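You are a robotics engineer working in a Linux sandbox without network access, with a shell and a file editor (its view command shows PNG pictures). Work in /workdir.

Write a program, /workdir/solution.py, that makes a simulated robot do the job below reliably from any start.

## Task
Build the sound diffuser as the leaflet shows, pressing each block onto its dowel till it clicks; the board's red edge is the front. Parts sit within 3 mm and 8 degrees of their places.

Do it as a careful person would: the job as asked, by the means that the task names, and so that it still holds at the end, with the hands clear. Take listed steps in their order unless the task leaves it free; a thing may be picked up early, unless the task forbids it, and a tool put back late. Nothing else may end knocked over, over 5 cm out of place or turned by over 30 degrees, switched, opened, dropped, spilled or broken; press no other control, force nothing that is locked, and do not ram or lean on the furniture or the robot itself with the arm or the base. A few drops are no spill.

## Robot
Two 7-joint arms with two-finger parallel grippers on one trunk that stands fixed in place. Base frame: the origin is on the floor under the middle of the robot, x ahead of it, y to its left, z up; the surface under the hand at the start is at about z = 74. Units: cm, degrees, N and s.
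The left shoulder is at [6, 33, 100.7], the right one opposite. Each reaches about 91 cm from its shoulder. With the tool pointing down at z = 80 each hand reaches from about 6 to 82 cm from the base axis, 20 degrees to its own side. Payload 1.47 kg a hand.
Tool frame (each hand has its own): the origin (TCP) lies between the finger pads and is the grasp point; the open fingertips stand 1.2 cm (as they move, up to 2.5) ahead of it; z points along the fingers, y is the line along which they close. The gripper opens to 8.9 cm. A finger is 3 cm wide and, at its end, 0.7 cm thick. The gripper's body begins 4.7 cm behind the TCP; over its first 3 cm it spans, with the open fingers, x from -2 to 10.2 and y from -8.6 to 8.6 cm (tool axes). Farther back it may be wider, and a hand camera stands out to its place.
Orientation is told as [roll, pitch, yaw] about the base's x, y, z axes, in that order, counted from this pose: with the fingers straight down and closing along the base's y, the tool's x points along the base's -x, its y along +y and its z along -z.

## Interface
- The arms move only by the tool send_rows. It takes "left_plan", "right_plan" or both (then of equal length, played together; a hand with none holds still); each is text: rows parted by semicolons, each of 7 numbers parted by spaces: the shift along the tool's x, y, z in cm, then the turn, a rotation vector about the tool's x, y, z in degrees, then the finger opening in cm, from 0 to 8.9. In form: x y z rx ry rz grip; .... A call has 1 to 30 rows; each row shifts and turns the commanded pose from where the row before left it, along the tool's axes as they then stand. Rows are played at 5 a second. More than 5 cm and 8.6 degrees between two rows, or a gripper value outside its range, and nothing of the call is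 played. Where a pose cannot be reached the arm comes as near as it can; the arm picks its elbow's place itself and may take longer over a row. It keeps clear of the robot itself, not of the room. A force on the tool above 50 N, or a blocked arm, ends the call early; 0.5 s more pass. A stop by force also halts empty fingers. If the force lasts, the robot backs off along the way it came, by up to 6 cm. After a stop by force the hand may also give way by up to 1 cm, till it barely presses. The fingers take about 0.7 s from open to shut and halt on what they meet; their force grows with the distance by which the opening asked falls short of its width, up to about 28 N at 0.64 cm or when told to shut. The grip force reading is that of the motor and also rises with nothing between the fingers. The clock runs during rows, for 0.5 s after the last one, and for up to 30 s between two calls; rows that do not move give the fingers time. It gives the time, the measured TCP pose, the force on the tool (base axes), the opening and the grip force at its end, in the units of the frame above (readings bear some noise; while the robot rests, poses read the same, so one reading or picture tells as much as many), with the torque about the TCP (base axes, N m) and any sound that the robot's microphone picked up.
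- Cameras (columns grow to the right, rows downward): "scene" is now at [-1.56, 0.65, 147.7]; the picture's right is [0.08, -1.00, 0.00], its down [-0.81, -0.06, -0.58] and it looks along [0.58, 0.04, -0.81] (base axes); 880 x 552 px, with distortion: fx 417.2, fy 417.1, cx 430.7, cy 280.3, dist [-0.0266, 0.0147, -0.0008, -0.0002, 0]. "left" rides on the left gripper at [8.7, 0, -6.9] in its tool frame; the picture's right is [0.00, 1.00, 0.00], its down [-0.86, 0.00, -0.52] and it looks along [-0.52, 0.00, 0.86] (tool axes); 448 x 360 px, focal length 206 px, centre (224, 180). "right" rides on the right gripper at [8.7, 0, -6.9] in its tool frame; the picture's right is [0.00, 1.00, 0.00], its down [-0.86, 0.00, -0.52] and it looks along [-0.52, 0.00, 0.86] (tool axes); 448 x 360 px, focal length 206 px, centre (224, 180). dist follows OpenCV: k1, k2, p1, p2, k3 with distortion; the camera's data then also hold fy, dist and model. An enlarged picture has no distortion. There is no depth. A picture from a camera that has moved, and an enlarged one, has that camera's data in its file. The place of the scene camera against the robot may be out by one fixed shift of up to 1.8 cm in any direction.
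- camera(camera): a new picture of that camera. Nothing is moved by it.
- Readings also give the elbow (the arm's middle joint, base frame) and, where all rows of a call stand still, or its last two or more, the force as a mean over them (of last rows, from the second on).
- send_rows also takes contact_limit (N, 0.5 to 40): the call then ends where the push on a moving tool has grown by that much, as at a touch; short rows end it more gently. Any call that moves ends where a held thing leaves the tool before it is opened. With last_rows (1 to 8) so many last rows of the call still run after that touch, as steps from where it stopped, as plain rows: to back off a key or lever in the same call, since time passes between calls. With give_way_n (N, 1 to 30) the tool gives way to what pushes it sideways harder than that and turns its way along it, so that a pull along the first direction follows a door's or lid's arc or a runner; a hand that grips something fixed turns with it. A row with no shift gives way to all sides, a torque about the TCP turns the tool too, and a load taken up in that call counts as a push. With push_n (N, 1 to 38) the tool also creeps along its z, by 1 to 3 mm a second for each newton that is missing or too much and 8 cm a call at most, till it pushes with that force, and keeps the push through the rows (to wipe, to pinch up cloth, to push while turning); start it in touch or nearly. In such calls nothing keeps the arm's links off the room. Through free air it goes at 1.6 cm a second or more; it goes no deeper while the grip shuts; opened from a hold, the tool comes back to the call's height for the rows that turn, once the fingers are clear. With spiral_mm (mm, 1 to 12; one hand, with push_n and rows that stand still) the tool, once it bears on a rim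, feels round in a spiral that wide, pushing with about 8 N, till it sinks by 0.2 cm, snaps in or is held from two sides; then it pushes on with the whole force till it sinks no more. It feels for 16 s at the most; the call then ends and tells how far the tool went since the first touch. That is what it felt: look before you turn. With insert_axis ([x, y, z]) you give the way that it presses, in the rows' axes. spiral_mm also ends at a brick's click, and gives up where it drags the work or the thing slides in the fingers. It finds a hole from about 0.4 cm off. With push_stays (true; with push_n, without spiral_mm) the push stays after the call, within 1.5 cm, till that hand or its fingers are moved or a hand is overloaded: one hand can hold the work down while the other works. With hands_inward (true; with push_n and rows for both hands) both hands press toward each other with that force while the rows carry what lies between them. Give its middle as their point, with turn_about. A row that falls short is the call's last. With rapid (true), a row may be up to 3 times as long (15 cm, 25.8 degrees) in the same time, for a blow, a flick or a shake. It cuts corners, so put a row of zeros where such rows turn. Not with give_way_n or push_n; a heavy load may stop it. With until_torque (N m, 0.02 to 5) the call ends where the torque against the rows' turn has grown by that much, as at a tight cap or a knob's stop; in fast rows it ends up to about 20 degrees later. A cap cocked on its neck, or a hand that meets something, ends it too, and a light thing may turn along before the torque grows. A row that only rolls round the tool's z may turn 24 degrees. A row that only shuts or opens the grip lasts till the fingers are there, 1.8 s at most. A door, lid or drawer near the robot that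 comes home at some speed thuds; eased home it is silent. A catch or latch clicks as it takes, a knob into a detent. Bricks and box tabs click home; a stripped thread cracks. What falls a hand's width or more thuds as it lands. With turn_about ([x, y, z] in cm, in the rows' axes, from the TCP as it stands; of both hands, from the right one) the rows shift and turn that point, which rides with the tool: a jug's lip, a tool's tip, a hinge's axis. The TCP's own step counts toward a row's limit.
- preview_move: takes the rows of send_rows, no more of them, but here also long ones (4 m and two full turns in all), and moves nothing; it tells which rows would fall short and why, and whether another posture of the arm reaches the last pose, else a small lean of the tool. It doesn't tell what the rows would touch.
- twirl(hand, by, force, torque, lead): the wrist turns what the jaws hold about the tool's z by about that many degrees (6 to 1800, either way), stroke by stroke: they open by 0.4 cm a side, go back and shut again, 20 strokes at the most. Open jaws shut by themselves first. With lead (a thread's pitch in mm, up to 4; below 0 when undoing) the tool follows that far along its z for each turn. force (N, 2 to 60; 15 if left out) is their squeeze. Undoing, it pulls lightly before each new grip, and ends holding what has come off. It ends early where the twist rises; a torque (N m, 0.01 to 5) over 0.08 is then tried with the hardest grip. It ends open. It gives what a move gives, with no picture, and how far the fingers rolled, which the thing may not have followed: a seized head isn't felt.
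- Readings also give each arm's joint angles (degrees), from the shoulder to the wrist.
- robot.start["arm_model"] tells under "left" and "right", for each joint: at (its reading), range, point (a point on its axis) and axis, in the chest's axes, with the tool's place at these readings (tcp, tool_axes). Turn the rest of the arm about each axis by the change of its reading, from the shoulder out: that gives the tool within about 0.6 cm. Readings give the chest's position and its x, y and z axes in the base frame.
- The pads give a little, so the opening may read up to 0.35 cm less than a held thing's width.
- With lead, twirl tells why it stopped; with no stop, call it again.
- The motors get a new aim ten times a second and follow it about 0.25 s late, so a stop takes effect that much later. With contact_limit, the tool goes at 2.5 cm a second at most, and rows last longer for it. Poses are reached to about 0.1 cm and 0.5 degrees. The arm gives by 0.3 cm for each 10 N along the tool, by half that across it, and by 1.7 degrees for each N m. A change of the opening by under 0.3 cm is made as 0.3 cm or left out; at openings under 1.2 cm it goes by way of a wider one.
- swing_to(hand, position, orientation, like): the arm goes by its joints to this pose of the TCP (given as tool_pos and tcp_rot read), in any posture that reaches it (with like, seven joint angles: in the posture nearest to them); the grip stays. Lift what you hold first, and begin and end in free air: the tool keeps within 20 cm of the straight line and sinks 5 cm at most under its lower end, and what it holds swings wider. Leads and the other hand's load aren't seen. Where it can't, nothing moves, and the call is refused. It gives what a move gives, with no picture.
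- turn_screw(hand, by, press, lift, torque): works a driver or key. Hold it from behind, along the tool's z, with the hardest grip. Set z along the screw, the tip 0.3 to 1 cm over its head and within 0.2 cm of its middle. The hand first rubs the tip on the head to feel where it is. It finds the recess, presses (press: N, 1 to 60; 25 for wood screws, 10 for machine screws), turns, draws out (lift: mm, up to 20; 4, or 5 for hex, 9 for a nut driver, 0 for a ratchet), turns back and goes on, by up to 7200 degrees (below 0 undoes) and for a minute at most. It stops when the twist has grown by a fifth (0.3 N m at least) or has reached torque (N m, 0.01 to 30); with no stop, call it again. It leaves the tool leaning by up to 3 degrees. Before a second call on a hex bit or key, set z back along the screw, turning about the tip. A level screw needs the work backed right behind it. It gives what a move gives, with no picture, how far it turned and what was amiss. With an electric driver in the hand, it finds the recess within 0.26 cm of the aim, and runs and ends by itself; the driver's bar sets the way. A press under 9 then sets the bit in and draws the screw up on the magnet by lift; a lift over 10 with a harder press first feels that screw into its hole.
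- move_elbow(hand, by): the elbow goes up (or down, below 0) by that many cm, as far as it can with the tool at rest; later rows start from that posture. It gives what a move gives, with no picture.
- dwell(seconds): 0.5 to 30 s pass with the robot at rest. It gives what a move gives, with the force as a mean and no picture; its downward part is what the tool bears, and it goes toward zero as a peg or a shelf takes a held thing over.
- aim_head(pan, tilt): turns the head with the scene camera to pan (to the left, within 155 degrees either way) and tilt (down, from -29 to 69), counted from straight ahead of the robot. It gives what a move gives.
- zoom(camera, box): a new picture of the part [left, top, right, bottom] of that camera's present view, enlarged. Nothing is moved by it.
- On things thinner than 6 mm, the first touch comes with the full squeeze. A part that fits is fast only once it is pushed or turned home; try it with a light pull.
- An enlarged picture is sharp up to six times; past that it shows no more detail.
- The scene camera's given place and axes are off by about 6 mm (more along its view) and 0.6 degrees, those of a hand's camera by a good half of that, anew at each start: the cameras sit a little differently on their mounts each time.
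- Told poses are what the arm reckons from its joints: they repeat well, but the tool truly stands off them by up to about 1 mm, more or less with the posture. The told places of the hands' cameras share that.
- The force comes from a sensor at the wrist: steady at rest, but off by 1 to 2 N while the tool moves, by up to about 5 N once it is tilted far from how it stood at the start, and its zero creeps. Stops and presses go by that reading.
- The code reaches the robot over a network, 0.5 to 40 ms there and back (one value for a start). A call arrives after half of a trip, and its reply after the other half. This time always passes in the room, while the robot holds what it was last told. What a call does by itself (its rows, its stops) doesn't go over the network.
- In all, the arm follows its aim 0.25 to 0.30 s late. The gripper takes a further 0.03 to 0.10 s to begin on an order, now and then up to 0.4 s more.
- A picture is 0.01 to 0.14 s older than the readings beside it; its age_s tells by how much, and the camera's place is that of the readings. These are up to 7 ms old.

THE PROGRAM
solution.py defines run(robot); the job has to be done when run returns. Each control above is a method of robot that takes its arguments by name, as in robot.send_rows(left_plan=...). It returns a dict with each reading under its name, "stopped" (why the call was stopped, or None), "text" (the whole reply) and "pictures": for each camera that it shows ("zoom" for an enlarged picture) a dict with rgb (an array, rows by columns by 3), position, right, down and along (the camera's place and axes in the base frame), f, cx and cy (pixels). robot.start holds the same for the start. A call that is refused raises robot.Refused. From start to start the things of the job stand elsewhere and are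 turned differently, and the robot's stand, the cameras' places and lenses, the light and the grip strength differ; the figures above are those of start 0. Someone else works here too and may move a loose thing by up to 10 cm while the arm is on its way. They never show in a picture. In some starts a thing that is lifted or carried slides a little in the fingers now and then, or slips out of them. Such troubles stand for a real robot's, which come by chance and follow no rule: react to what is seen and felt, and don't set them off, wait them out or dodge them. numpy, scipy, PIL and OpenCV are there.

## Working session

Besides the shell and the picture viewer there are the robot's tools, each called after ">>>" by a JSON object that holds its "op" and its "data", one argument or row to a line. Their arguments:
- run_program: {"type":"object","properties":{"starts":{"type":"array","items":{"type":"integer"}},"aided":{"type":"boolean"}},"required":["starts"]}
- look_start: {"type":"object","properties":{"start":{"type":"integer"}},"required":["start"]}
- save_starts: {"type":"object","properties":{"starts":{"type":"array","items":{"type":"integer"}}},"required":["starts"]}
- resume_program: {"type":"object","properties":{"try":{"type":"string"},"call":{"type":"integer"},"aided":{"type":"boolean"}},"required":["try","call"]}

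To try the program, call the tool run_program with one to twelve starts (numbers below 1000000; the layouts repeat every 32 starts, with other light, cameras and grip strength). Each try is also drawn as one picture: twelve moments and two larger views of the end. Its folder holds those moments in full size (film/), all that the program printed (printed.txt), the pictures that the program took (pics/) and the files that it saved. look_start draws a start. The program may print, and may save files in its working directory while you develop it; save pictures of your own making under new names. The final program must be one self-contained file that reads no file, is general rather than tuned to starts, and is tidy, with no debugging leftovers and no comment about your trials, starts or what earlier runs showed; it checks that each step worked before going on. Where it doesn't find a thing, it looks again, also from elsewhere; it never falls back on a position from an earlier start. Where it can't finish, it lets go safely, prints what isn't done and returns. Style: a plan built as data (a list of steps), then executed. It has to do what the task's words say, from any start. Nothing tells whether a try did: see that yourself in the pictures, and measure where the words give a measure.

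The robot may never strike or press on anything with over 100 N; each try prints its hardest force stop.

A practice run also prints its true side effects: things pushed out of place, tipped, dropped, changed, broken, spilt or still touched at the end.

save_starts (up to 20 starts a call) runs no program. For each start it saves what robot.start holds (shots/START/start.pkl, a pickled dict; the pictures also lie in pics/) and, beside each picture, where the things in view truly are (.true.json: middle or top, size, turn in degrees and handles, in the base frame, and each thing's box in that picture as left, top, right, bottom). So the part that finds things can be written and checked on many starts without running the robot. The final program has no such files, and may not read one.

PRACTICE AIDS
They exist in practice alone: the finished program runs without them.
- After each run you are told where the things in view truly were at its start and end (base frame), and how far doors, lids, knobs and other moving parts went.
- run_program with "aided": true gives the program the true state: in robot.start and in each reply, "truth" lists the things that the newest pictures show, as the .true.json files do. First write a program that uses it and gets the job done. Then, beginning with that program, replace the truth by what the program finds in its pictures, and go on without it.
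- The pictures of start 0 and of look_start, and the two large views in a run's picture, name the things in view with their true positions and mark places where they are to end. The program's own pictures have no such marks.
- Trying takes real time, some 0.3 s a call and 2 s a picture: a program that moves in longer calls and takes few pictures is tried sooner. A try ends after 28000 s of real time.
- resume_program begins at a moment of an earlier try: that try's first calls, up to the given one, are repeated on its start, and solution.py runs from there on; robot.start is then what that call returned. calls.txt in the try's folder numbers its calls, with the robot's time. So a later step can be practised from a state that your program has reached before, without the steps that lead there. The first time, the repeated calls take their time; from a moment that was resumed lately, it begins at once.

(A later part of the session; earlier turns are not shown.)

>>> {"op": "run_program", "data": {
  "starts": [26,31,6,11,29,16,20,2,3,25,1,21]
}}

```text
start 26: the program ran to its end; ended at 1573 s after 1218 calls; force stops 0; side effects: none; picture: runs/017_start26/film.png
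truly, at the start (base frame, cm): diffuser board middle [74.6, -0.1, 75.5], turned -89.0 degrees; cream diffuser block middle [64.7, 28.7, 75.2], turned 146.0 degrees; cream diffuser block middle [49.6, 0.6, 75.2], turned 85.0 degrees; cream diffuser block middle [75.5, 28.1, 75.2], turned -156.0 degrees; cream diffuser block middle [70.2, 41.0, 75.2], turned -174.0 degrees; cream diffuser block middle [61.2, -18.8, 75.2], turned -150.0 degrees; orange diffuser block middle [60.7, -29.1, 76.0], turned -55.0 degrees; orange diffuser block middle [52.5, -37.6, 76.0], turned -149.0 degrees; orange diffuser block middle [57.6, -51.9, 76.0], turned 175.0 degrees; orange diffuser block middle [63.4, -40.8, 76.0], turned -127.0 degrees; teal diffuser block middle [71.3, 19.7, 76.0], turned -141.0 degrees; teal diffuser block middle [59.9, -12.5, 76.0], turned 90.0 degrees; teal diffuser block middle [66.6, 50.4, 76.0], turned -153.0 degrees; teal diffuser block middle [51.8, 25.3, 76.0], turned 131.0 degrees; teal diffuser block middle [56.9, 42.2, 76.0], turned -77.0 degrees; blue diffuser block middle [70.9, -32.3, 76.0], turned 93.0 degrees
truly, at the end (base frame, cm): diffuser board middle [73.7, 0.2, 75.5], turned -89.0 degrees; cream diffuser block middle [75.9, -3.9, 77.1], turned -89.0 degrees; cream diffuser block middle [79.9, 4.4, 77.1], turned 180.0 degrees; cream diffuser block middle [67.4, 8.4, 77.1], turned -90.0 degrees; cream diffuser block middle [67.5, 0.1, 77.1], turned 91.0 degrees; cream diffuser block middle [71.8, -8.2, 77.1], turned 91.0 degrees; orange diffuser block middle [71.6, 4.3, 78.3], turned -89.0 degrees; orange diffuser block middle [80.0, -3.9, 78.3], turned -89.0 degrees; orange diffuser block middle [75.7, 8.5, 78.3], turned -89.0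 degrees; orange diffuser block middle [67.6, -4.1, 78.3], turned 91.0 degrees; teal diffuser block middle [67.4, 4.2, 79.6], turned 91.0 degrees; teal diffuser block middle [71.6, 0.2, 79.6], turned -179.0 degrees; teal diffuser block middle [79.8, 8.6, 79.6], turned -89.0 degrees; teal diffuser block middle [67.6, -8.2, 79.6], turned -89.0 degrees; teal diffuser block middle [80.1, -8.0, 79.6], turned -89.0 degrees; blue diffuser block middle [75.9, -8.1, 80.8], turned -89.0 degrees
placed 19 troubles 4 sim 1572 real 1452

start 31: the program ran to its end; ended at 1965 s after 1471 calls; force stops 0; side effects: none; picture: runs/017_start31/film.png
truly, at the start (base frame, cm): diffuser board middle [70.8, -1.7, 75.5], turned -101.0 degrees; cream diffuser block middle [50.3, 43.2, 75.2], turned -136.0 degrees; cream diffuser block middle [50.6, 32.9, 75.2], turned -156.0 degrees; cream diffuser block middle [68.0, 41.2, 75.2], turned -100.0 degrees; cream diffuser block middle [61.7, 16.6, 75.2], turned 77.0 degrees; cream diffuser block middle [48.9, 22.0, 75.2], turned 79.0 degrees; orange diffuser block middle [87.6, -27.7, 76.0], turned 120.0 degrees; orange diffuser block middle [49.7, -13.0, 76.0], turned -104.0 degrees; orange diffuser block middle [75.5, -26.3, 76.0], turned -60.0 degrees; orange diffuser block middle [70.3, -55.4, 76.0], turned 74.0 degrees; teal diffuser block middle [78.2, 28.0, 76.0], turned 14.0 degrees; teal diffuser block middle [54.8, 2.8, 76.0], turned 97.0 degrees; teal diffuser block middle [69.8, 18.6, 76.0], turned -60.0 degrees; teal diffuser block middle [61.9, 31.1, 76.0], turned -48.0 degrees; teal diffuser block middle [49.2, 12.3, 76.0], turned 33.0 degrees; blue diffuser block middle [57.0, -20.4, 76.0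], turned 20.0 degrees
truly, at the end (base frame, cm): diffuser board middle [70.1, -1.8, 75.5], turned -102.0 degrees; cream diffuser block middle [71.3, -6.3, 77.1], turned -102.0 degrees; cream diffuser block middle [65.8, 7.7, 77.1], turned -13.0 degrees; cream diffuser block middle [64.0, -0.5, 77.1], turned 77.0 degrees; cream diffuser block middle [66.3, -9.5, 77.1], turned -102.0 degrees; cream diffuser block middle [77.1, 0.9, 77.1], turned 168.0 degrees; orange diffuser block middle [63.1, -4.5, 78.3], turned 168.0 degrees; orange diffuser block middle [75.3, -7.2, 78.3], turned -102.0 degrees; orange diffuser block middle [69.0, 2.7, 78.3], turned -12.0 degrees; orange diffuser block middle [73.9, 5.9, 78.3], turned 166.0 degrees; teal diffuser block middle [62.2, -8.6, 79.6], turned -103.0 degrees; teal diffuser block middle [74.4, -11.3, 79.6], turned 168.0 degrees; teal diffuser block middle [64.9, 3.6, 79.6], turned -14.0 degrees; teal diffuser block middle [68.1, -1.4, 79.6], turned -13.0 degrees; teal diffuser block middle [78.0, 5.0, 79.6], turned -13.0 degrees; blue diffuser block middle [70.4, -10.4, 80.8], turned -102.0 degrees
placed 19 troubles 4 sim 1964 real 1771

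start 6: the program ran to its end; ended at 295 s after 250 calls; force stops 0; side effects: none; picture: runs/017_start6/film.png
truly, at the start (base frame, cm): diffuser board middle [70.9, -7.4, 75.5], turned -173.0 degrees; cream diffuser block middle [51.7, 25.7, 75.2], turned 14.0 degrees; cream diffuser block middle [59.7, 22.9, 75.2], turned 99.0 degrees; cream diffuser block middle [68.8, 36.8, 75.2], turned 71.0 degrees; cream diffuser block middle [50.5, 5.1, 75.2], turned 87.0 degrees; cream diffuser block middle [69.5, 8.2, 75.2], turned 48.0 degrees; orange diffuser block middle [56.9, -52.5, 76.0], turned -139.0 degrees; orange diffuser block middle [75.5, -24.9, 76.0], turned 68.0 degrees; orange diffuser block middle [52.1, -4.4, 76.0], turned 152.0 degrees; orange diffuser block middle [64.5, -40.7, 76.0], turned 54.0 degrees; teal diffuser block middle [49.4, -18.8, 76.0], turned -61.0 degrees; teal diffuser block middle [48.8, 13.8, 76.0], turned 54.0 degrees; teal diffuser block middle [68.9, 27.5, 76.0], turned -145.0 degrees; teal diffuser block middle [60.5, 14.6, 76.0], turned 157.0 degrees; teal diffuser block middle [81.2, 14.8, 76.0], turned 144.0 degrees; blue diffuser block middle [78.4, -45.9, 76.0], turned -175.0 degrees
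truly, at the end (base frame, cm): diffuser board middle [70.9, -7.4, 75.5], turned -173.0 degrees; cream diffuser block middle [50.9, -64.1, 75.2], turned -150.0 degrees; cream diffuser block middle [59.7, 22.9, 75.2], turned 99.0 degrees; cream diffuser block middle [68.8, 36.8, 75.2], turned 71.0 degrees; cream diffuser block middle [38.8, -4.0, 75.2], turned 0.0 degrees; cream diffuser block middle [69.5, 8.2, 75.2], turned 48.0 degrees; orange diffuser block middle [56.9, -52.5, 76.0], turned -139.0 degrees; orange diffuser block middle [75.5, -24.9, 76.0], turned 68.0 degrees; orange diffuser block middle [52.1, -4.4, 76.0], turned 152.0 degrees; orange diffuser block middle [64.5, -40.7, 76.0], turned 54.0 degrees; teal diffuser block middle [49.4, -18.8, 76.0], turned -61.0 degrees; teal diffuser block middle [48.8, 13.8, 76.0], turned 54.0 degrees; teal diffuser block middle [68.9, 27.5, 76.0], turned -145.0 degrees; teal diffuser block middle [60.5, 14.6, 76.0], turned 157.0 degrees; teal diffuser block middle [81.2, 14.8, 76.0], turned 144.0 degrees; blue diffuser block middle [78.4, -45.9, 76.0], turned -175.0 degrees
placed 0 troubles 7 sim 295 real 314

start 11: the program ran to its end; ended at 1738 s after 1367 calls; force stops 0; side effects: none; picture: runs/017_start11/film.png
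truly, at the start (base frame, cm): diffuser board middle [71.8, 9.3, 75.5], turned -88.0 degrees; cream diffuser block middle [66.2, 51.1, 75.2], turned -42.0 degrees; cream diffuser block middle [78.8, 44.2, 75.2], turned 152.0 degrees; cream diffuser block middle [80.4, 31.6, 75.2], turned 102.0 degrees; cream diffuser block middle [68.8, 31.1, 75.2], turned -63.0 degrees; cream diffuser block middle [61.6, 28.8, 75.2], turned -104.0 degrees; orange diffuser block middle [56.0, 3.4, 76.5], turned -92.0 degrees; orange diffuser block middle [54.3, 10.8, 76.0], turned 167.0 degrees; orange diffuser block middle [64.3, -23.1, 76.0], turned 39.0 degrees; orange diffuser block middle [78.0, -27.4, 76.0], turned -29.0 degrees; teal diffuser block middle [43.5, 40.2, 76.0], turned -86.0 degrees; teal diffuser block middle [50.9, 23.8, 76.0], turned 45.0 degrees; teal diffuser block middle [57.5, 56.3, 76.0], turned -165.0 degrees; teal diffuser block middle [62.9, 42.3, 76.0], turned -130.0 degrees; teal diffuser block middle [66.3, 65.7, 76.0], turned -124.0 degrees; blue diffuser block middle [44.4, -3.7, 76.0], turned -177.0 degrees
truly, at the end (base frame, cm): diffuser board middle [70.1, 9.4, 75.5], turned -87.0 degrees; cream diffuser block middle [63.8, 9.1, 77.1], turned 3.0 degrees; cream diffuser block middle [63.4, 17.4, 77.1], turned -178.0 degrees; cream diffuser block middle [68.4, 1.0, 77.1], turned 4.0 degrees; cream diffuser block middle [76.1, 13.9, 77.1], turned 93.0 degrees; cream diffuser block middle [72.3, 5.4, 77.1], turned 3.0 degrees; orange diffuser block middle [76.5, 5.6, 78.3], turned 3.0 degrees; orange diffuser block middle [71.7, 17.8, 78.3], turned -87.0 degrees; orange diffuser block middle [67.8, 13.5, 78.3], turned 93.0 degrees;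 orange diffuser block middle [64.0, 5.0, 78.3], turned 93.0 degrees; teal diffuser block middle [76.7, 1.4, 79.6], turned 93.0 degrees; teal diffuser block middle [75.9, 18.0, 79.6], turned 3.0 degrees; teal diffuser block middle [68.0, 9.3, 79.6], turned 3.0 degrees; teal diffuser block middle [64.2, 0.8, 79.6], turned 3.0 degrees; teal diffuser block middle [63.6, 13.3, 79.6], turned -86.0 degrees; blue diffuser block middle [76.3, 9.7, 80.8], turned -87.0 degrees
placed 18 troubles 13 sim 1714 real 1653

start 29: the program ran to its end; ended at 1493 s after 1191 calls; force stops 0; side effects: none; picture: runs/017_start29/film.png
truly, at the start (base frame, cm): diffuser board middle [69.0, 0.0, 75.5], turned 3.0 degrees; cream diffuser block middle [57.7, 40.4, 75.2], turned 91.0 degrees; cream diffuser block middle [60.9, 51.5, 75.2], turned 12.0 degrees; cream diffuser block middle [36.2, 34.0, 75.2], turned -13.0 degrees; cream diffuser block middle [51.2, 14.4, 75.2], turned 160.0 degrees; cream diffuser block middle [55.1, 26.3, 75.2], turned -163.0 degrees; orange diffuser block middle [45.3, -6.4, 76.0], turned 77.0 degrees; orange diffuser block middle [38.5, -36.8, 76.0], turned -69.0 degrees; orange diffuser block middle [71.2, -16.0, 76.0], turned -107.0 degrees; orange diffuser block middle [70.3, -24.0, 76.0], turned -95.0 degrees; teal diffuser block middle [49.5, -13.9, 76.0], turned -168.0 degrees; teal diffuser block middle [70.2, 18.5, 76.0], turned -107.0 degrees; teal diffuser block middle [49.6, 5.8, 76.0], turned 80.0 degrees; teal diffuser block middle [60.7, 18.9, 76.0], turned -22.0 degrees; teal diffuser block middle [67.7, 29.4, 76.0], turned 88.0 degrees; blue diffuser block middle [58.9, -53.4, 76.0], turned 79.0 degrees
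truly, at the end (base frame, cm): diffuser board middle [68.3, 0.1, 75.5], turned 3.0 degrees; cream diffuser block middle [63.8, 6.1, 77.1], turned 92.0 degrees; cream diffuser block middle [60.3, -6.6, 77.1], turned -87.0 degrees; cream diffuser block middle [76.7, -1.6, 77.1], turned 4.0 degrees; orange diffuser block middle [72.1, 6.5, 78.3], turned 3.0 degrees; orange diffuser block middle [72.8, -5.9, 78.3], turned 3.0 degrees; orange diffuser block middle [64.2, -2.2, 78.3], turned 93.0 degrees; orange diffuser block middle [59.9, 1.8, 78.3], turned -177.0 degrees; teal diffuser block middle [76.3, 6.7, 79.6], turned 3.0 degrees; teal diffuser block middle [59.7, 5.9, 79.6], turned -88.0 degrees; teal diffuser block middle [76.9, -5.7, 79.6], turned -177.0 degrees; teal diffuser block middle [68.4, -2.0, 79.6], turned -87.0 degrees; teal diffuser block middle [64.5, -6.4, 79.6], turned 4.0 degrees; blue diffuser block middle [72.6, -1.8, 80.8], turned -87.0 degrees; blue diffuser block middle [64.0, 2.0, 80.8], turned -87.0 degrees; blue diffuser block middle [68.0, 6.3, 80.8], turned 3.0 degrees
placed 19 troubles 4 sim 1493 real 1389

start 16: the program ran to its end; ended at 1546 s after 1235 calls; force stops 0; side effects: none; picture: runs/017_start16/film.png
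truly, at the start (base frame, cm): diffuser board middle [69.1, 0.4, 75.5], turned -92.0 degrees; cream diffuser block middle [58.8, 45.1, 75.2], turned 104.0 degrees; cream diffuser block middle [53.5, 53.5, 75.2], turned -55.0 degrees; cream diffuser block middle [54.1, 6.6, 75.2], turned -30.0 degrees; cream diffuser block middle [72.5, 21.1, 75.2], turned -110.0 degrees; cream diffuser block middle [68.5, 35.5, 75.2], turned -172.0 degrees; orange diffuser block middle [47.2, -35.5, 76.0], turned -41.0 degrees; orange diffuser block middle [60.3, -31.7, 76.0], turned 117.0 degrees; orange diffuser block middle [58.4, -17.6, 76.0], turned 88.0 degrees; orange diffuser block middle [67.7, -41.7, 76.0], turned -84.0 degrees; teal diffuser block middle [45.6, 18.1, 76.0], turned 153.0 degrees; teal diffuser block middle [45.4, 7.3, 76.0], turned -19.0 degrees; teal diffuser block middle [35.8, 36.9, 76.0], turned -131.0 degrees; teal diffuser block middle [55.7, 31.7, 76.0], turned -88.0 degrees; teal diffuser block middle [62.0, 21.8, 76.0], turned 57.0 degrees; blue diffuser block middle [50.2, -14.6, 76.0], turned -118.0 degrees
truly, at the end (base frame, cm): diffuser board middle [68.9, 0.5, 75.5], turned -93.0 degrees; cream diffuser block middle [63.0, 9.1, 77.1], turned 178.0 degrees; cream diffuser block middle [62.7, 0.8, 77.1], turned 88.0 degrees; cream diffuser block middle [70.8, -3.7, 77.1], turned -2.0 degrees; cream diffuser block middle [66.4, -7.7, 77.1], turned 178.0 degrees; cream diffuser block middle [75.3, 4.4, 77.1], turned 87.0 degrees; orange diffuser block middle [74.9, -3.9, 78.3], turned -2.0 degrees; orange diffuser block middle [67.0, 4.8, 78.3], turned -3.0 degrees; orange diffuser block middle [71.4, 8.7, 78.3], turned -93.0 degrees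; orange diffuser block middle [62.5, -3.4, 78.3], turned 88.0 degrees; teal diffuser block middle [66.8, 0.6, 79.6], turned -93.0 degrees; teal diffuser block middle [74.7, -8.1, 79.6], turned -2.0 degrees; teal diffuser block middle [75.5, 8.5, 79.6], turned -93.0 degrees; teal diffuser block middle [62.9, 5.0, 79.6], turned -3.0 degrees; teal diffuser block middle [62.3, -7.5, 79.6], turned 178.0 degrees; blue diffuser block middle [70.6, -7.9, 80.8], turned -92.0 degrees
placed 19 troubles 5 sim 1546 real 1443

start 20: the program ran to its end; ended at 610 s after 510 calls; force stops 0; side effects: none; picture: runs/017_start20/film.png
truly, at the start (base frame, cm): diffuser board middle [66.8, -1.5, 75.5], turned 162.0 degrees; cream diffuser block middle [58.6, 21.8, 75.2], turned 21.0 degrees; cream diffuser block middle [66.4, 31.4, 75.2], turned -52.0 degrees; cream diffuser block middle [58.0, 43.5, 75.2], turned -90.0 degrees; cream diffuser block middle [40.6, 29.4, 75.2], turned 177.0 degrees; cream diffuser block middle [39.7, 10.9, 75.2], turned 35.0 degrees; orange diffuser block middle [67.1, -43.2, 76.0], turned -123.0 degrees; orange diffuser block middle [75.1, -23.8, 76.0], turned 6.0 degrees; orange diffuser block middle [42.6, -1.0, 76.0], turned -151.0 degrees; orange diffuser block middle [37.4, -9.2, 76.0], turned 33.0 degrees; teal diffuser block middle [80.2, 29.0, 76.0], turned 115.0 degrees; teal diffuser block middle [53.5, 31.2, 76.0], turned 107.0 degrees; teal diffuser block middle [47.7, 47.5, 76.0], turned -168.0 degrees; teal diffuser block middle [66.2, 39.8, 76.0], turned 45.0 degrees; teal diffuser block middle [66.9, 52.8, 76.0], turned 74.0 degrees; blue diffuser block middle [71.9, 18.7, 76.0], turned -171.0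 degrees
truly, at the end (base frame, cm): diffuser board middle [66.7, -1.5, 75.5], turned 163.0 degrees; cream diffuser block middle [68.9, -8.7, 77.1], turned 73.0 degrees; cream diffuser block middle [62.1, -2.3, 77.1], turned -17.0 degrees; cream diffuser block middle [68.5, 4.5, 77.1], turned -17.0 degrees; cream diffuser block middle [46.5, 12.5, 75.2], turned 0.0 degrees; cream diffuser block middle [76.5, 2.0, 77.1], turned 163.0 degrees; orange diffuser block middle [67.1, -43.2, 76.0], turned -123.0 degrees; orange diffuser block middle [75.1, -23.8, 76.0], turned 6.0 degrees; orange diffuser block middle [42.6, -1.0, 76.0], turned -151.0 degrees; orange diffuser block middle [37.4, -9.2, 76.0], turned 33.0 degrees; teal diffuser block middle [80.2, 29.0, 76.0], turned 115.0 degrees; teal diffuser block middle [53.5, 31.2, 76.0], turned 107.0 degrees; teal diffuser block middle [47.7, 47.5, 76.0], turned -168.0 degrees; teal diffuser block middle [66.2, 39.8, 76.0], turned 45.0 degrees; teal diffuser block middle [66.9, 52.8, 76.0], turned 74.0 degrees; blue diffuser block middle [71.9, 18.7, 76.0], turned -171.0 degrees
placed 4 troubles 8 sim 610 real 621

start 2: the program ran to its end; ended at 1842 s after 1402 calls; force stops 0; side effects: none; picture: runs/017_start2/film.png
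truly, at the start (base frame, cm): diffuser board middle [67.5, 0.0, 75.5], turned -90.0 degrees; cream diffuser block middle [71.3, 16.2, 75.2], turned 61.0 degrees; cream diffuser block middle [59.7, 16.8, 75.2], turned -53.0 degrees; cream diffuser block middle [52.6, 49.0, 75.2], turned 45.0 degrees; cream diffuser block middle [46.4, 39.2, 75.2], turned 168.0 degrees; cream diffuser block middle [73.8, 24.2, 75.2], turned -84.0 degrees; orange diffuser block middle [68.0, -39.8, 76.0], turned -178.0 degrees; orange diffuser block middle [51.9, -40.5, 76.0], turned 46.0 degrees; orange diffuser block middle [77.5, -38.1, 76.0], turned -160.0 degrees; orange diffuser block middle [51.4, -30.6, 76.0], turned -89.0 degrees; teal diffuser block middle [64.8, 36.0, 76.0], turned -115.0 degrees; teal diffuser block middle [82.8, 26.4, 76.0], turned -92.0 degrees; teal diffuser block middle [50.0, 26.3, 76.0], turned 9.0 degrees; teal diffuser block middle [45.9, 11.7, 76.0], turned -166.0 degrees; teal diffuser block middle [71.8, 49.7, 76.0], turned 136.0 degrees; blue diffuser block middle [75.9, -27.9, 76.0], turned -148.0 degrees
truly, at the end (base frame, cm): diffuser board middle [67.2, 0.4, 75.5], turned -92.0 degrees; cream diffuser block middle [61.2, 8.8, 77.1], turned 88.0 degrees; cream diffuser block middle [61.0, 0.5, 77.1], turned 88.0 degrees; cream diffuser block middle [73.6, 4.4, 77.1], turned -92.0 degrees; cream diffuser block middle [64.9, -7.9, 77.1], turned 178.0 degrees; orange diffuser block middle [65.2, 4.6, 78.3], turned 179.0 degrees; orange diffuser block middle [69.5, 8.6, 78.3], turned -2.0 degrees; orange diffuser block middle [60.9, -3.6, 78.3], turned 89.0 degrees; orange diffuser block middle [73.3, -4.0, 78.3], turned -2.0 degrees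; teal diffuser block middle [73.2, -8.1, 79.6], turned -92.0 degrees; teal diffuser block middle [61.1, 4.7, 79.6], turned -92.0 degrees; teal diffuser block middle [65.1, 0.4, 79.6], turned -92.0 degrees; teal diffuser block middle [73.7, 8.5, 79.6], turned -91.0 degrees; teal diffuser block middle [60.7, -7.8, 79.6], turned 89.0 degrees; blue diffuser block middle [65.0, -3.7, 80.8], turned 179.0 degrees; blue diffuser block middle [69.4, 4.5, 80.8], turned -2.0 degrees
placed 19 troubles 11 sim 1841 real 1618

start 3: the program ran to its end; ended at 498 s after 423 calls; force stops 0; side effects: none; picture: runs/017_start3/film.png
truly, at the start (base frame, cm): diffuser board middle [67.5, 5.0, 75.5], turned -90.0 degrees; cream diffuser block middle [56.4, 55.4, 75.2], turned 97.0 degrees; cream diffuser block middle [67.9, 24.8, 75.2], turned -90.0 degrees; cream diffuser block middle [64.4, 55.7, 75.2], turned 105.0 degrees; cream diffuser block middle [47.2, 45.8, 75.2], turned -71.0 degrees; cream diffuser block middle [45.3, 24.0, 75.2], turned -66.0 degrees; orange diffuser block middle [56.8, -19.5, 76.0], turned 145.0 degrees; orange diffuser block middle [51.7, -42.3, 76.0], turned -149.0 degrees; orange diffuser block middle [82.0, -22.3, 76.0], turned -119.0 degrees; orange diffuser block middle [62.7, -40.5, 76.0], turned -157.0 degrees; teal diffuser block middle [75.1, 28.3, 76.0], turned 58.0 degrees; teal diffuser block middle [53.9, 6.1, 76.0], turned 97.0 degrees; teal diffuser block middle [50.5, 14.7, 76.0], turned -173.0 degrees; teal diffuser block middle [69.6, 38.5, 76.0], turned -84.0 degrees; teal diffuser block middle [60.5, 46.0, 76.0], turned -82.0 degrees; blue diffuser block middle [67.4, -27.0, 76.0], turned 52.0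 degrees
truly, at the end (base frame, cm): diffuser board middle [67.4, 4.9, 75.5], turned -91.0 degrees; cream diffuser block middle [61.2, 13.3, 77.1], turned -91.0 degrees; cream diffuser block middle [61.1, 4.9, 77.1], turned 0.0 degrees; cream diffuser block middle [65.2, -3.4, 77.1], turned -1.0 degrees; cream diffuser block middle [69.4, 0.7, 77.1], turned -91.0 degrees; cream diffuser block middle [73.7, 9.0, 77.1], turned -1.0 degrees; orange diffuser block middle [69.5, 13.2, 78.3], turned -90.0 degrees; orange diffuser block middle [73.6, 0.6, 78.3], turned -90.0 degrees; orange diffuser block middle [82.0, -22.3, 76.0], turned -119.0 degrees; orange diffuser block middle [62.9, -49.1, 76.5], turned 180.0 degrees; teal diffuser block middle [75.1, 28.3, 76.0], turned 58.0 degrees; teal diffuser block middle [53.9, 6.1, 76.0], turned 97.0 degrees; teal diffuser block middle [50.5, 14.7, 76.0], turned -173.0 degrees; teal diffuser block middle [69.6, 38.5, 76.0], turned -84.0 degrees; teal diffuser block middle [60.5, 46.0, 76.0], turned -82.0 degrees; blue diffuser block middle [67.4, -27.0, 76.0], turned 52.0 degrees
placed 7 troubles 12 sim 498 real 513

start 25: the program ran to its end; ended at 1511 s after 1204 calls; force stops 0; side effects: none; picture: runs/017_start25/film.png
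truly, at the start (base frame, cm): diffuser board middle [66.4, 1.8, 75.5], turned -94.0 degrees; cream diffuser block middle [56.7, 40.5, 75.2], turned 13.0 degrees; cream diffuser block middle [45.3, 50.3, 75.2], turned 41.0 degrees; cream diffuser block middle [69.4, 26.0, 75.2], turned -67.0 degrees; cream diffuser block middle [83.5, 27.9, 75.2], turned -178.0 degrees; cream diffuser block middle [59.3, 24.8, 75.2], turned -50.0 degrees; orange diffuser block middle [73.0, -35.2, 76.0], turned -109.0 degrees; orange diffuser block middle [73.3, -15.2, 76.0], turned -105.0 degrees; orange diffuser block middle [47.7, -11.7, 76.0], turned 157.0 degrees; orange diffuser block middle [58.6, -55.1, 76.0], turned -22.0 degrees; teal diffuser block middle [78.9, 20.0, 76.0], turned 106.0 degrees; teal diffuser block middle [45.3, 10.4, 76.0], turned -124.0 degrees; teal diffuser block middle [40.8, 26.9, 76.0], turned 121.0 degrees; teal diffuser block middle [49.7, 20.8, 76.0], turned 105.0 degrees; teal diffuser block middle [46.6, 39.2, 76.0], turned -166.0 degrees; blue diffuser block middle [37.6, -29.1, 76.0], turned -97.0 degrees
truly, at the end (base frame, cm): diffuser board middle [65.6, 1.8, 75.5], turned -94.0 degrees; cream diffuser block middle [67.4, -2.5, 77.1], turned -4.0 degrees; cream diffuser block middle [72.2, 5.5, 77.1], turned 85.0 degrees; cream diffuser block middle [60.0, 10.5, 77.1], turned 85.0 degrees; cream diffuser block middle [59.4, 2.2, 77.1], turned -95.0 degrees; cream diffuser block middle [63.0, -6.4, 77.1], turned 86.0 degrees; orange diffuser block middle [59.1, -1.9, 78.3], turned 86.0 degrees; orange diffuser block middle [63.9, 6.1, 78.3], turned -4.0 degrees; orange diffuser block middle [71.6, -2.8, 78.3], turned -94.0 degrees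; orange diffuser block middle [68.3, 9.9, 78.3], turned -93.0 degrees; teal diffuser block middle [58.8, -6.1, 79.6], turned 87.0 degrees; teal diffuser block middle [71.3, -7.0, 79.6], turned -94.0 degrees; teal diffuser block middle [72.5, 9.6, 79.6], turned -5.0 degrees; teal diffuser block middle [59.7, 6.4, 79.6], turned -94.0 degrees; teal diffuser block middle [63.6, 1.9, 79.6], turned -5.0 degrees; blue diffuser block middle [63.3, -2.2, 80.8], turned -94.0 degrees
placed 19 troubles 2 sim 1511 real 1421

start 1: the program ran to its end; ended at 1382 s after 1129 calls; force stops 0; side effects: none; picture: runs/017_start1/film.png
truly, at the start (base frame, cm): diffuser board middle [48.0, -3.6, 75.5], turned -175.0 degrees; cream diffuser block middle [44.0, 14.6, 75.2], turned -26.0 degrees; cream diffuser block middle [41.7, 43.9, 75.2], turned -93.0 degrees; cream diffuser block middle [53.0, 16.1, 75.2], turned -139.0 degrees; cream diffuser block middle [38.5, 28.9, 75.2], turned -59.0 degrees; cream diffuser block middle [60.6, 36.5, 75.2], turned 89.0 degrees; orange diffuser block middle [57.8, -26.4, 76.5], turned -101.0 degrees; orange diffuser block middle [38.8, -41.2, 76.0], turned 98.0 degrees; orange diffuser block middle [64.5, -15.7, 76.0], turned -82.0 degrees; orange diffuser block middle [53.6, -49.8, 76.0], turned 142.0 degrees; teal diffuser block middle [45.3, -20.4, 76.0], turned -87.0 degrees; teal diffuser block middle [29.6, 20.1, 76.0], turned 3.0 degrees; teal diffuser block middle [66.6, 5.3, 76.0], turned 168.0 degrees; teal diffuser block middle [63.0, 25.1, 76.0], turned 176.0 degrees; teal diffuser block middle [48.3, 35.1, 76.0], turned -85.0 degrees; blue diffuser block middle [52.9, -61.0, 76.0], turned 90.0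 degrees
truly, at the end (base frame, cm): diffuser board middle [47.6, -3.7, 75.5], turned -176.0 degrees; cream diffuser block middle [52.3, -9.5, 77.1], turned 95.0 degrees; cream diffuser block middle [47.1, 2.6, 77.1], turned 5.0 degrees; cream diffuser block middle [43.7, -6.0, 77.1], turned -85.0 degrees; cream diffuser block middle [39.2, -2.2, 77.1], turned 95.0 degrees; orange diffuser block middle [56.1, -5.1, 78.3], turned -86.0 degrees; orange diffuser block middle [51.6, -1.3, 78.3], turned 5.0 degrees; orange diffuser block middle [43.0, 2.2, 78.3], turned 4.0 degrees; orange diffuser block middle [44.0, -10.2, 78.3], turned 94.0 degrees; teal diffuser block middle [38.9, 1.9, 79.6], turned 95.0 degrees; teal diffuser block middle [56.4, -9.2, 79.6], turned 5.0 degrees; teal diffuser block middle [39.8, -10.5, 79.6], turned -85.0 degrees; teal diffuser block middle [47.5, -1.6, 79.6], turned 5.0 degrees; teal diffuser block middle [51.3, 2.9, 79.6], turned 4.0 degrees; blue diffuser block middle [55.8, -0.9, 80.8], turned -86.0 degrees; blue diffuser block middle [39.5, -6.4, 80.8], turned -86.0 degrees
placed 19 troubles 2 sim 1381 real 1309

start 21: the program ran to its end; ended at 389 s after 370 calls; force stops 0; side effects: none; picture: runs/017_start21/film.png
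truly, at the start (base frame, cm): diffuser board middle [46.3, 4.6, 75.5], turned -170.0 degrees; cream diffuser block middle [52.7, 21.9, 75.2], turned 26.0 degrees; cream diffuser block middle [36.5, 47.9, 75.2], turned 20.0 degrees; cream diffuser block middle [60.3, 30.2, 75.2], turned -167.0 degrees; cream diffuser block middle [59.0, 57.8, 75.2], turned -77.0 degrees; cream diffuser block middle [67.5, 1.5, 75.2], turned 31.0 degrees; orange diffuser block middle [53.9, -13.1, 76.0], turned -164.0 degrees; orange diffuser block middle [56.2, -28.9, 76.0], turned 150.0 degrees; orange diffuser block middle [47.8, -23.4, 76.0], turned 55.0 degrees; orange diffuser block middle [47.7, -36.5, 76.0], turned -36.0 degrees; teal diffuser block middle [67.8, 31.2, 76.0], turned 61.0 degrees; teal diffuser block middle [54.9, 46.2, 76.0], turned -168.0 degrees; teal diffuser block middle [64.6, 41.5, 76.0], turned -10.0 degrees; teal diffuser block middle [70.0, 19.1, 76.0], turned -164.0 degrees; teal diffuser block middle [39.1, 31.2, 76.0], turned 90.0 degrees; blue diffuser block middle [77.4, -22.4, 76.0], turned 165.0 degrees
truly, at the end (base frame, cm): diffuser board middle [46.7, 4.5, 75.5], turned -170.0 degrees; cream diffuser block middle [53.8, 12.0, 77.1], turned -170.0 degrees; cream diffuser block middle [38.1, 5.1, 77.1], turned 10.0 degrees; cream diffuser block middle [45.6, 10.6, 77.1], turned -171.0 degrees; cream diffuser block middle [51.8, -1.0, 77.1], turned 10.0 degrees; cream diffuser block middle [42.9, 1.7, 77.1], turned 9.0 degrees; orange diffuser block middle [53.9, -13.1, 76.0], turned -164.0 degrees; orange diffuser block middle [56.2, -28.9, 76.0], turned 150.0 degrees; orange diffuser block middle [47.8, -23.4, 76.0], turned 55.0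 degrees; orange diffuser block middle [37.4, 20.0, 76.5], turned -180.0 degrees; teal diffuser block middle [67.8, 31.2, 76.0], turned 61.0 degrees; teal diffuser block middle [54.9, 46.2, 76.0], turned -168.0 degrees; teal diffuser block middle [64.6, 41.5, 76.0], turned -10.0 degrees; teal diffuser block middle [70.0, 19.1, 76.0], turned -164.0 degrees; teal diffuser block middle [39.1, 31.2, 76.0], turned 90.0 degrees; blue diffuser block middle [77.4, -22.4, 76.0], turned 165.0 degrees
placed 5 troubles 12 sim 389 real 440
```

```bash
cd /workdir; for s in 6 11 20 3 21 26 31 29 16 2 25 1; do echo "## $s"; grep -h "Trouble\|BUG" runs/017_start$s/log.txt | sed -E "s/Trouble with 'press a (.)[a-z]* block on in column (.), row (.) from the front'/\1\2\3/; s/; the commanded pose.*//" | cut -c8-130; done
```

```text
## 6
#87 c11: the cream block is not where it was.
#106 c11: the cream block is not where it was.
#126 c11: the cream block is not where it was.
#145 c11: the cream block is not where it was.
#163 c11: the cream block is not where it was.
#198 c11: the hand's camera does not find the board.
#236 c11: the hand's camera does not find the board.
## 11
#146 c24: the cream block does not go onto its dowel.
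#154 Trouble aside something is in the way on the table
#232 c24: the cream block does not go onto its dowel.
#240 Trouble aside something is in the way on the table
#259 c24: the fingers missed the cream block.
#599 o22: the left arm did not arrive (stopped (left hand): the held thing left the tool
#985 t21: the teal block is not where it was.
#1197 b23: the board or the block in the fingers has shifted too far.
#1334 b12: the blue block is not where it was.
#1348 b12: no blue block can be brought to its dowel.
#1355 b12: no blue block can be brought to its dowel.
#1358 b12: no blue block can be brought to its dowel.
#1361 b12: no blue block can be brought to its dowel.
#1364 b12: no blue block can be brought to its dowel.
#1367 b12: no blue block can be brought to its dowel.
## 20
#130 c24: the cream block is not where it was.
#284 c52: the board or the block in the fingers has shifted too far.
#314 c52: the hand's camera does not find the board.
#322 Trouble aside something is in the way on the table
#348 c52: the board or the block in the fingers has shifted too far.
#377 c52: the board or the block in the fingers has shifted too far.
#407 c52: the hand's camera does not find the board.
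#415 Trouble aside something is in the way on the table
#441 c52: the board or the block in the fingers has shifted too far.
#492 c52: the hand's camera does not find the board.
#501 Trouble aside something is in the way on the table
## 3
#129 c43: the fingers missed the cream block.
#413 o22: the right arm has no free way.
#414 o22: the right arm has no free way.
#415 o22: the right arm has no free way.
#416 o22: the right arm has no free way.
#417 o22: the right arm has no free way.
#418 o22: the right arm has no free way.
#419 o22: the right arm has no free way.
#420 Trouble with 'let go and take the hands clear': the right arm has no free way.
#421 Trouble with 'let go and take the hands clear': the right arm has no free way.
#422 Trouble with 'let go and take the hands clear': the right arm has no free way.
#423 Trouble with 'let go and take the hands clear': the right arm has no free way.
## 21
#223 c43: the board or the block in the fingers has shifted too far.
#360 o13: the right arm has no free way.
#361 o13: the right arm has no free way.
#362 o13: the right arm has no free way.
#363 o13: the right arm has no free way.
#364 o13: the right arm has no free way.
#365 o13: the right arm has no free way.
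#366 o13: the right arm has no free way.
#367 Trouble with 'let go and take the hands clear': the right arm has no free way.
#368 Trouble with 'let go and take the hands clear': the right arm has no free way.
#369 Trouble with 'let go and take the hands clear': the right arm has no free way.
#370 Trouble with 'let go and take the hands clear': the right arm has no free way.
## 26
#522 t54: the teal block is not where it was.
#611 t14: the teal block is not where it was.
#728 t51: the teal block is not where it was.
#944 b53: the blue block is not where it was.
## 31
#571 o41: the right arm did not arrive (stopped (right hand): the held thing left the tool
#1060 b23: the board or the block in the fingers has shifted too far.
#1254 b12: the blue block does not go onto its dowel.
#1332 b12: the blue block does not go onto its dowel.
## 29
#92 c52: the fingers missed the cream block.
#445 o22: the right arm did not arrive (None).
#476 o22: the right arm did not arrive (None).
#901 b53: the blue block's hole is at its other end.
## 16
#90 c24: the fingers missed the cream block.
#321 o44: the right arm did not arrive (stopped (right hand): the held thing left the tool
#332 o44: the orange block is not where it was.
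#775 t21: the left arm did not arrive (stopped (left hand): the held thing left the tool
#1094 b12: the board or the block in the fingers has shifted too far.
## 2
#426 o22: the board or the block in the fingers has shifted too far.
#547 t54: the teal block is not where it was.
#570 t54: the teal block is not where it was.
#652 t14: the teal block is not where it was.
#811 t51: the left arm did not arrive (stopped (left hand): the held thing left the tool
#822 t51: the teal block is not where it was.
#845 t51: the left arm did not arrive (stopped (left hand): the held thing left the tool
#857 t51: the teal block is not where it was.
#1086 b53: the right arm did not arrive (stopped (right hand): the held thing left the tool
#1183 b23: the blue block is not where it was.
#1220 b23: the blue block is not where it was.
## 25
#798 t51: the left arm did not arrive (stopped (left hand): the held thing left the tool
#873 b34: the blue block is not where it was.
## 1
#762 t51: the teal block's hole is at its other end.
#827 b12: the blue block's hole is at its other end.
```

```bash
cd /workdir && grep -v "hole \|track board\|checkpoint" runs/017_start6/log.txt | cut -c8-170 | sed -n 4,70p
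```

```text
#10   survey {'c': 5, 'o': 4, 't': 5, 'b': 5} missing []
#10 == calibrate the left hand's camera
#27 calib left [ 0.01  0.29  0.28  0.14 -0.22  0.15] board [70.83 -7.58 74.04] yaw -172.84 share 0.82
#31 board [70.83 -7.58 74.  ] share 0.89 headfix [-0.02  0.74  2.27] 0.45
#33 pattern tcbot ob.cb botbc ctcot [ 96.96 -15.74  87.06] [42.   30.03  0.4 ]
#36   survey {'c': 5, 'o': 4, 't': 5, 'b': 5} missing []
#36 == calibrate the right hand's camera
#53 calib right [-0.17 -0.01  0.73  0.2  -0.12  0.02] board [72.36 -7.32 74.  ] yaw -172.99 share 0.67
#56 board [72.36 -7.32 74.  ] share 0.88 headfix [-0.63 -0.41  3.21] 0.41
#58 pattern tcbot ob.cb botbc ctcot [ 98.48 -15.56  87.06] [41.99 30.03  0.4 ]
#61   survey {'c': 5, 'o': 4, 't': 5, 'b': 5} missing []
#61 == press a cream block on in column 1, row 1 from the front
#64   survey {'c': 5, 'o': 4, 't': 5, 'b': 5} missing []
#83 MOVE right cream insert from [52.13  5.11 75.25] to [79.75 -0.22 77.05] tilt 35/35 cost 3.7 open 5.7 cert 1.0
#87   sight block share 0.33 n 8 moved [-0.04 -0.05  0.  ] 0.1
#87 Trouble with 'press a cream block on in column 1, row 1 from the front': the cream block is not where it was.
#92   survey {'c': 4, 'o': 4, 't': 5, 'b': 5} missing ['cream']
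#100   stray? cream at [50.18  4.96 78.  ] views 3 middle [50.18  4.96 76.  ]
#100   stray cream share 0.78 cover 0.88 n 81 at [50.44  4.98 75.38] axis [0.07 0.03 1.  ]
#100 MOVE right cream insert from [53.33 25.54 75.25] to [79.75 -0.22 77.05] tilt 35/35 cost 3.7 open 5.7 cert 1.0
#106   sight block share 0.33 n 8 moved [-0.16  0.61  0.  ] 0.5
#106 Trouble with 'press a cream block on in column 1, row 1 from the front': the cream block is not where it was.
#112   survey {'c': 4, 'o': 4, 't': 5, 'b': 5} missing ['cream']
#121   stray? cream at [51.35 24.61 78.  ] views 3 middle [51.35 25.36 76.  ]
#121   stray cream share 0.93 cover 0.90 n 93 at [51.72 25.55 75.31] axis [ 0.02 -0.01 -1.  ]
#121 MOVE right cream insert from [70.93  8.15 75.25] to [79.75 -0.22 77.05] tilt 35/35 cost 3.9 open 5.7 cert 1.0
#126   sight block share 0.42 n 10 moved [-0.78 -0.53  0.  ] 1.1
#126 Trouble with 'press a cream block on in column 1, row 1 from the front': the cream block is not where it was.
#132   survey {'c': 4, 'o': 4, 't': 5, 'b': 5} missing ['cream']
#141   stray? cream at [68.3   7.84 78.  ] views 3 middle [69.05  7.84 76.  ]
#141   stray cream share 0.78 cover 0.91 n 72 at [69.29  8.02 75.42] axis [-0.1  -0.03 -0.99]
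#141 MOVE left cream insert from [70.31 36.55 75.25] to [79.75 -0.22 77.05] tilt 45/45 cost 3.9 open 5.7 cert 1.0
#145   sight block share 0.33 n 8 moved [-0.16 -0.47 -0.  ] 1.0
#145 Trouble with 'press a cream block on in column 1, row 1 from the front': the cream block is not where it was.
#150   survey {'c': 4, 'o': 4, 't': 5, 'b': 5} missing ['cream']
#159   stray? cream at [67.75 35.22 78.  ] views 3 middle [68.5  36.72 76.  ]
#159   stray cream share 0.83 cover 0.93 n 80 at [68.71 36.61 75.42] axis [ 0.08 -0.01  1.  ]
#159 MOVE left cream insert from [61.26 22.82 75.25] to [79.75 -0.22 77.05] tilt 35/35 cost 4.1 open 5.7 cert 1.0
#163   sight block share 0.33 n 8 moved [-0.04  0.26 -0.  ] 0.6
#163 Trouble with 'press a cream block on in column 1, row 1 from the front': the cream block is not where it was.
#168   survey {'c': 4, 'o': 4, 't': 5, 'b': 5} missing ['cream']
#177   stray? cream at [58.98 22.   78.  ] views 3 middle [59.73 22.75 76.  ]
#177   stray cream share 0.92 cover 0.91 n 92 at [59.6  22.77 75.36] axis [0.01 0.02 1.  ]
#177 MOVE right cream insert from [50.44  4.98 75.38] to [79.75 -0.22 77.05] tilt 33/35 cost 3.8 open 5.7 cert 4.0
#182   sight block share 1.00 n 24 moved [ 0.18  0.18 -0.  ] 0.1
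#193   sight hold share 0.57 n 23 moved [ 0.09  0.   -0.03] [ 0.   -0.55  0.  ] paint 0.47
#193   sight board share 0.52 n 104 moved [-0.23  0.02  0.01] 0.21
#198   sight hold share 0.97 n 39 moved [-0.52 -0.01  0.27] [-0.02 -0.85  0.01] paint 0.55
#198   sight board share 0.45 n 77 moved [-0.03 -0.03  0.01] 0.14
#198   sight board share 0.10 n 6 moved [-1.68 13.34 -0.01] 96.44
#198 Trouble with 'press a cream block on in column 1, row 1 from the front': the hand's camera does not find the board.
#201   sight hold share 0.75 n 30 moved [ 0.29 -0.01  0.09] [-0.01 -0.62  0.  ] paint 0.50
#204   sight hold share 0.72 n 29 moved [-0.01 -0.01 -0.01] [-0.    0.06 -0.  ] paint 1.00
#207   set down at [-0.01  0.03  0.02] F [-0.4  0.4 -0.2]
#215   survey {'c': 5, 'o': 4, 't': 5, 'b': 5} missing []
#216 MOVE right cream insert from [51.72 25.55 75.31] to [79.95 -0.18 77.06] tilt 36/35 cost 3.7 open 5.7 cert 4.0
#220   sight block share 1.00 n 24 moved [0.16 0.19 0.01] 0.2
#231   sight hold share 0.78 n 31 moved [ 0.08  0.02 -0.02] [ 0.01 -0.72  0.  ] paint 0.45
#231   sight board share 0.53 n 105 moved [-0.02 -0.04  0.01] 0.17
#236   sight hold share 0.80 n 32 moved [ 0.07 -0.   -0.04] [ 0.01 -0.38 -0.01] paint 0.48
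#236   sight board share 0.49 n 83 moved [ 0.   -0.02  0.01] 0.08
#236   sight board share 0.17 n 23 moved [ 4.02  4.67 -0.02] 29.97
#236 Trouble with 'press a cream block on in column 1, row 1 from the front': the hand's camera does not find the board.
#236 == let go and take the hands clear
#239   sight hold share 0.80 n 32 moved [-0.    0.02  0.  ] [ 0.02 -0.11 -0.01] paint 0.44
#243   sight hold share 0.95 n 38 moved [-0.59  0.03  0.1 ] [  0.01 -14.3    0.  ] paint 0.85
#246   set down at [-0.   -0.03  0.17] F [-0.1 -0.4  1.2]
```

View /workdir/runs/017_start6/film/00_0s.png

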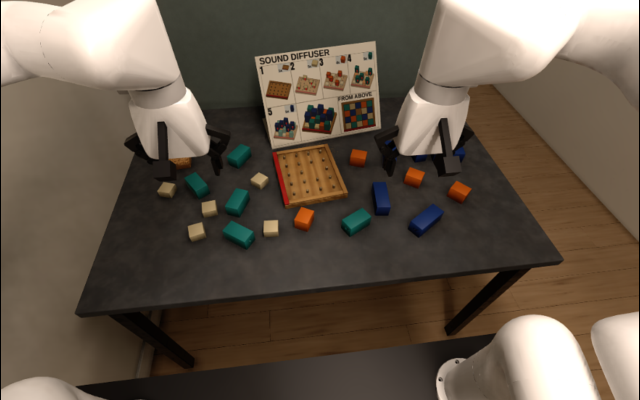

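```bash
cd /workdir && for s in 26 31 6 11 29 16 20 2 3 25 1 21; do echo -n "$s: "; grep -h "calib [lr]" runs/017_start$s/log.txt | sed -E 's/.*calib (.)[a-z]* /\1 /; s/ +/ /g' | tr '\n' '|'; echo; done; grep -v "hole \|track board\|checkpoint\|survey" runs/017_start20/log.txt | cut -c8-150 | awk -F'[# ]' '$2>=262 && $2<=350'
```

```text
26: l [ 0.34 0.23 0.03 -0.03 0.01 0.55] board [74.54 -0.05 73.83] yaw -89.26 share 0.85|r [ 0.31 0.05 -0.21 -0.19 0.02 -0.35] board [74.57 -0. 73.83] yaw -89.21 share 0.86|
31: l [ 0.01 -0.21 0.21 0.17 0.02 -0.02] board [70.83 -1.63 73.98] yaw -101.49 share 0.94|r [-0.06 0.02 0.3 0.22 -0.26 -0.19] board [70.92 -1.63 74.21] yaw -101.27 share 0.87|
6: l [ 0.01 0.29 0.28 0.14 -0.22 0.15] board [70.83 -7.58 74.04] yaw -172.84 share 0.82|r [-0.17 -0.01 0.73 0.2 -0.12 0.02] board [72.36 -7.32 74. ] yaw -172.99 share 0.67|
11: l [ 0.23 -0.07 0.29 0.15 -0.14 0.02] board [71.96 9.32 73.98] yaw -88.16 share 0.82|r [-0.03 -0.05 -0.26 0.25 -0.1 0.08] board [71.79 9.26 73.99] yaw -87.96 share 0.88|
29: l [-0.1 -0.19 0.19 -0.15 0.14 0.49] board [68.98 0.04 73.91] yaw 2.96 share 0.85|r [ 0.04 -0.03 -0.16 0.27 0.02 -0.1 ] board [68.94 0.02 73.77] yaw 3.31 share 0.82|
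16: l [-0.16 -0.33 0.63 0.07 0.11 0.11] board [68.89 0.44 73.86] yaw -91.64 share 0.90|r [ 0.17 -0.17 0.66 0.09 0.17 -0.24] board [69.08 0.45 73.97] yaw -91.71 share 0.94|
20: l [ 0.33 0.31 -0.2 -0.23 0.28 0.17] board [66.75 -1.38 73.97] yaw 162.56 share 0.83|r [ 0.12 0.13 0.13 0.07 -0.2 -0. ] board [67.31 -1.37 74.01] yaw 162.51 share 0.84|
2: l [-0.01 0.36 0.62 -0.29 0.06 0.12] board [67.45 -0.16 73.79] yaw -90.47 share 0.80|r [ 0.42 -0.04 0.6 0.01 -0.28 -0.25] board [67.49 0.14 73.87] yaw -89.91 share 0.97|
3: l [ 0.05 0.31 0.02 -0.22 -0.01 0. ] board [67.47 5.08 73.85] yaw -89.99 share 0.90|r [ 0.01 -0.26 -0.19 0.11 0.04 -0.15] board [67.51 5.19 73.92] yaw -90.01 share 0.87|
25: l [-0.11 0.02 0.48 0.14 0.2 0.07] board [66.52 1.88 73.99] yaw -94.03 share 0.90|r [ 0.07 0.09 -0.21 0.2 -0.07 -0.03] board [66.3 1.9 73.98] yaw -93.62 share 0.86|
1: l [-0.22 0.01 0.27 0.13 0.14 0.09] board [48.03 -3.54 73.92] yaw -175.27 share 0.90|r [ 0.11 0.26 -0.27 -0.02 0.03 0.16] board [47.85 -3.62 73.98] yaw -175.49 share 0.80|
21: l [-0.15 0.22 0.9 0.1 0.29 -0.07] board [46.24 4.57 73.93] yaw -170.38 share 0.96|r [ 0.27 -0.25 0.31 0.25 -0.01 0.01] board [46.32 4.44 73.88] yaw -170.44 share 0.79|
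#262    push 12 at [-0.05  0.03 -0.02] z 80.82 F [ 1.6 -0.6 10.7] clicks 0
#263    push 16 at [-0.04  0.04 -0.01] z 80.81 F [ 1.3 -0.7 15.3] clicks 0
#264    push 20 at [-0.04  0.03 -0.01] z 80.80 F [ 1.  -0.1 18.8] clicks 0
#265    !! ['heard: snap'] None
#265    push 24 at [-0.05  0.05 -0.11] z 80.69 F [ 0.4  0.7 22.5] clicks 1
#267 == press a cream block on in column 5, row 2 from the front
#272 MOVE left cream insert from [41.11 29.44 75.38] to [60.46  2.85 76.95] tilt -1/-0 cost 2.5 open 5.7 cert 4.0
#275   sight block share 1.00 n 32 moved [-0.57 -0.04 -0.02] 0.8
#284   sight hold share 0.98 n 61 moved [-0.2  -0.02  0.18] [ 0.    0.97 -0.02] paint 0.70
#284   sight board share 0.76 n 233 moved [ 0.63  0.25 -0.01] 0.03
#284 Trouble with 'press a cream block on in column 5, row 2 from the front': the board or the block in the fingers has shifted too far.
#287   sight hold share 0.97 n 60 moved [-0.02 -0.01  0.06] [ 0.01  0.23 -0.01] paint 0.70
#290   sight hold share 0.90 n 56 moved [ 0.14 -0.01 -0.03] [-0.   -0.04  0.01] paint 0.76
#293   set down at [ 0.05  0.01 -0.1 ] F [ 0.6 -0.1  0.3]
#300 MOVE right cream insert from [48.64 15.61 75.25] to [60.47  2.84 76.94] tilt 0/-0 cost 2.3 open 5.7 cert 7.0
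#304   sight block share 0.50 n 16 moved [-0.45 -0.11 -0.  ] 0.5
#314   sight hold share 0.95 n 59 moved [ 0.16 -0.01 -0.55] [-0.    0.07  0.01] paint 0.67
#314   sight board share 0.46 n 147 moved [ 0.37 -0.18 -0.03] 0.13
#314   sight board share 0.28 n 86 moved [0.6  0.06 0.23] 0.15
#314 Trouble with 'press a cream block on in column 5, row 2 from the front': the hand's camera does not find the board.
#317   sight hold share 0.98 n 61 moved [ 0.12 -0.03 -0.11] [ 0.    0.31 -0.01] paint 0.68
#319   sight hold share 0.84 n 52 moved [-0.09  0.02 -0.05] [-0.01 -0.04  0.01] paint 0.83
#322   set down at [0.05 0.03 0.64] F [ 0.2 -0.3  0. ]
#322 Trouble aside something is in the way on the table
#335 MOVE left cream insert from [42.52 12.69 75.25] to [60.47  2.84 76.94] tilt 0/-0 cost 2.2 open 5.7 cert 1.0
#338   sight block share 1.00 n 32 moved [-0.65  0.01 -0.01] 0.3
#348   sight hold share 0.98 n 61 moved [-0.14 -0.04  0.11] [-0.    0.39 -0.02] paint 0.67
#348   sight board share 0.70 n 214 moved [0.61 0.25 0.02] 0.34
#348 Trouble with 'press a cream block on in column 5, row 2 from the front': the board or the block in the fingers has shifted too far.
```

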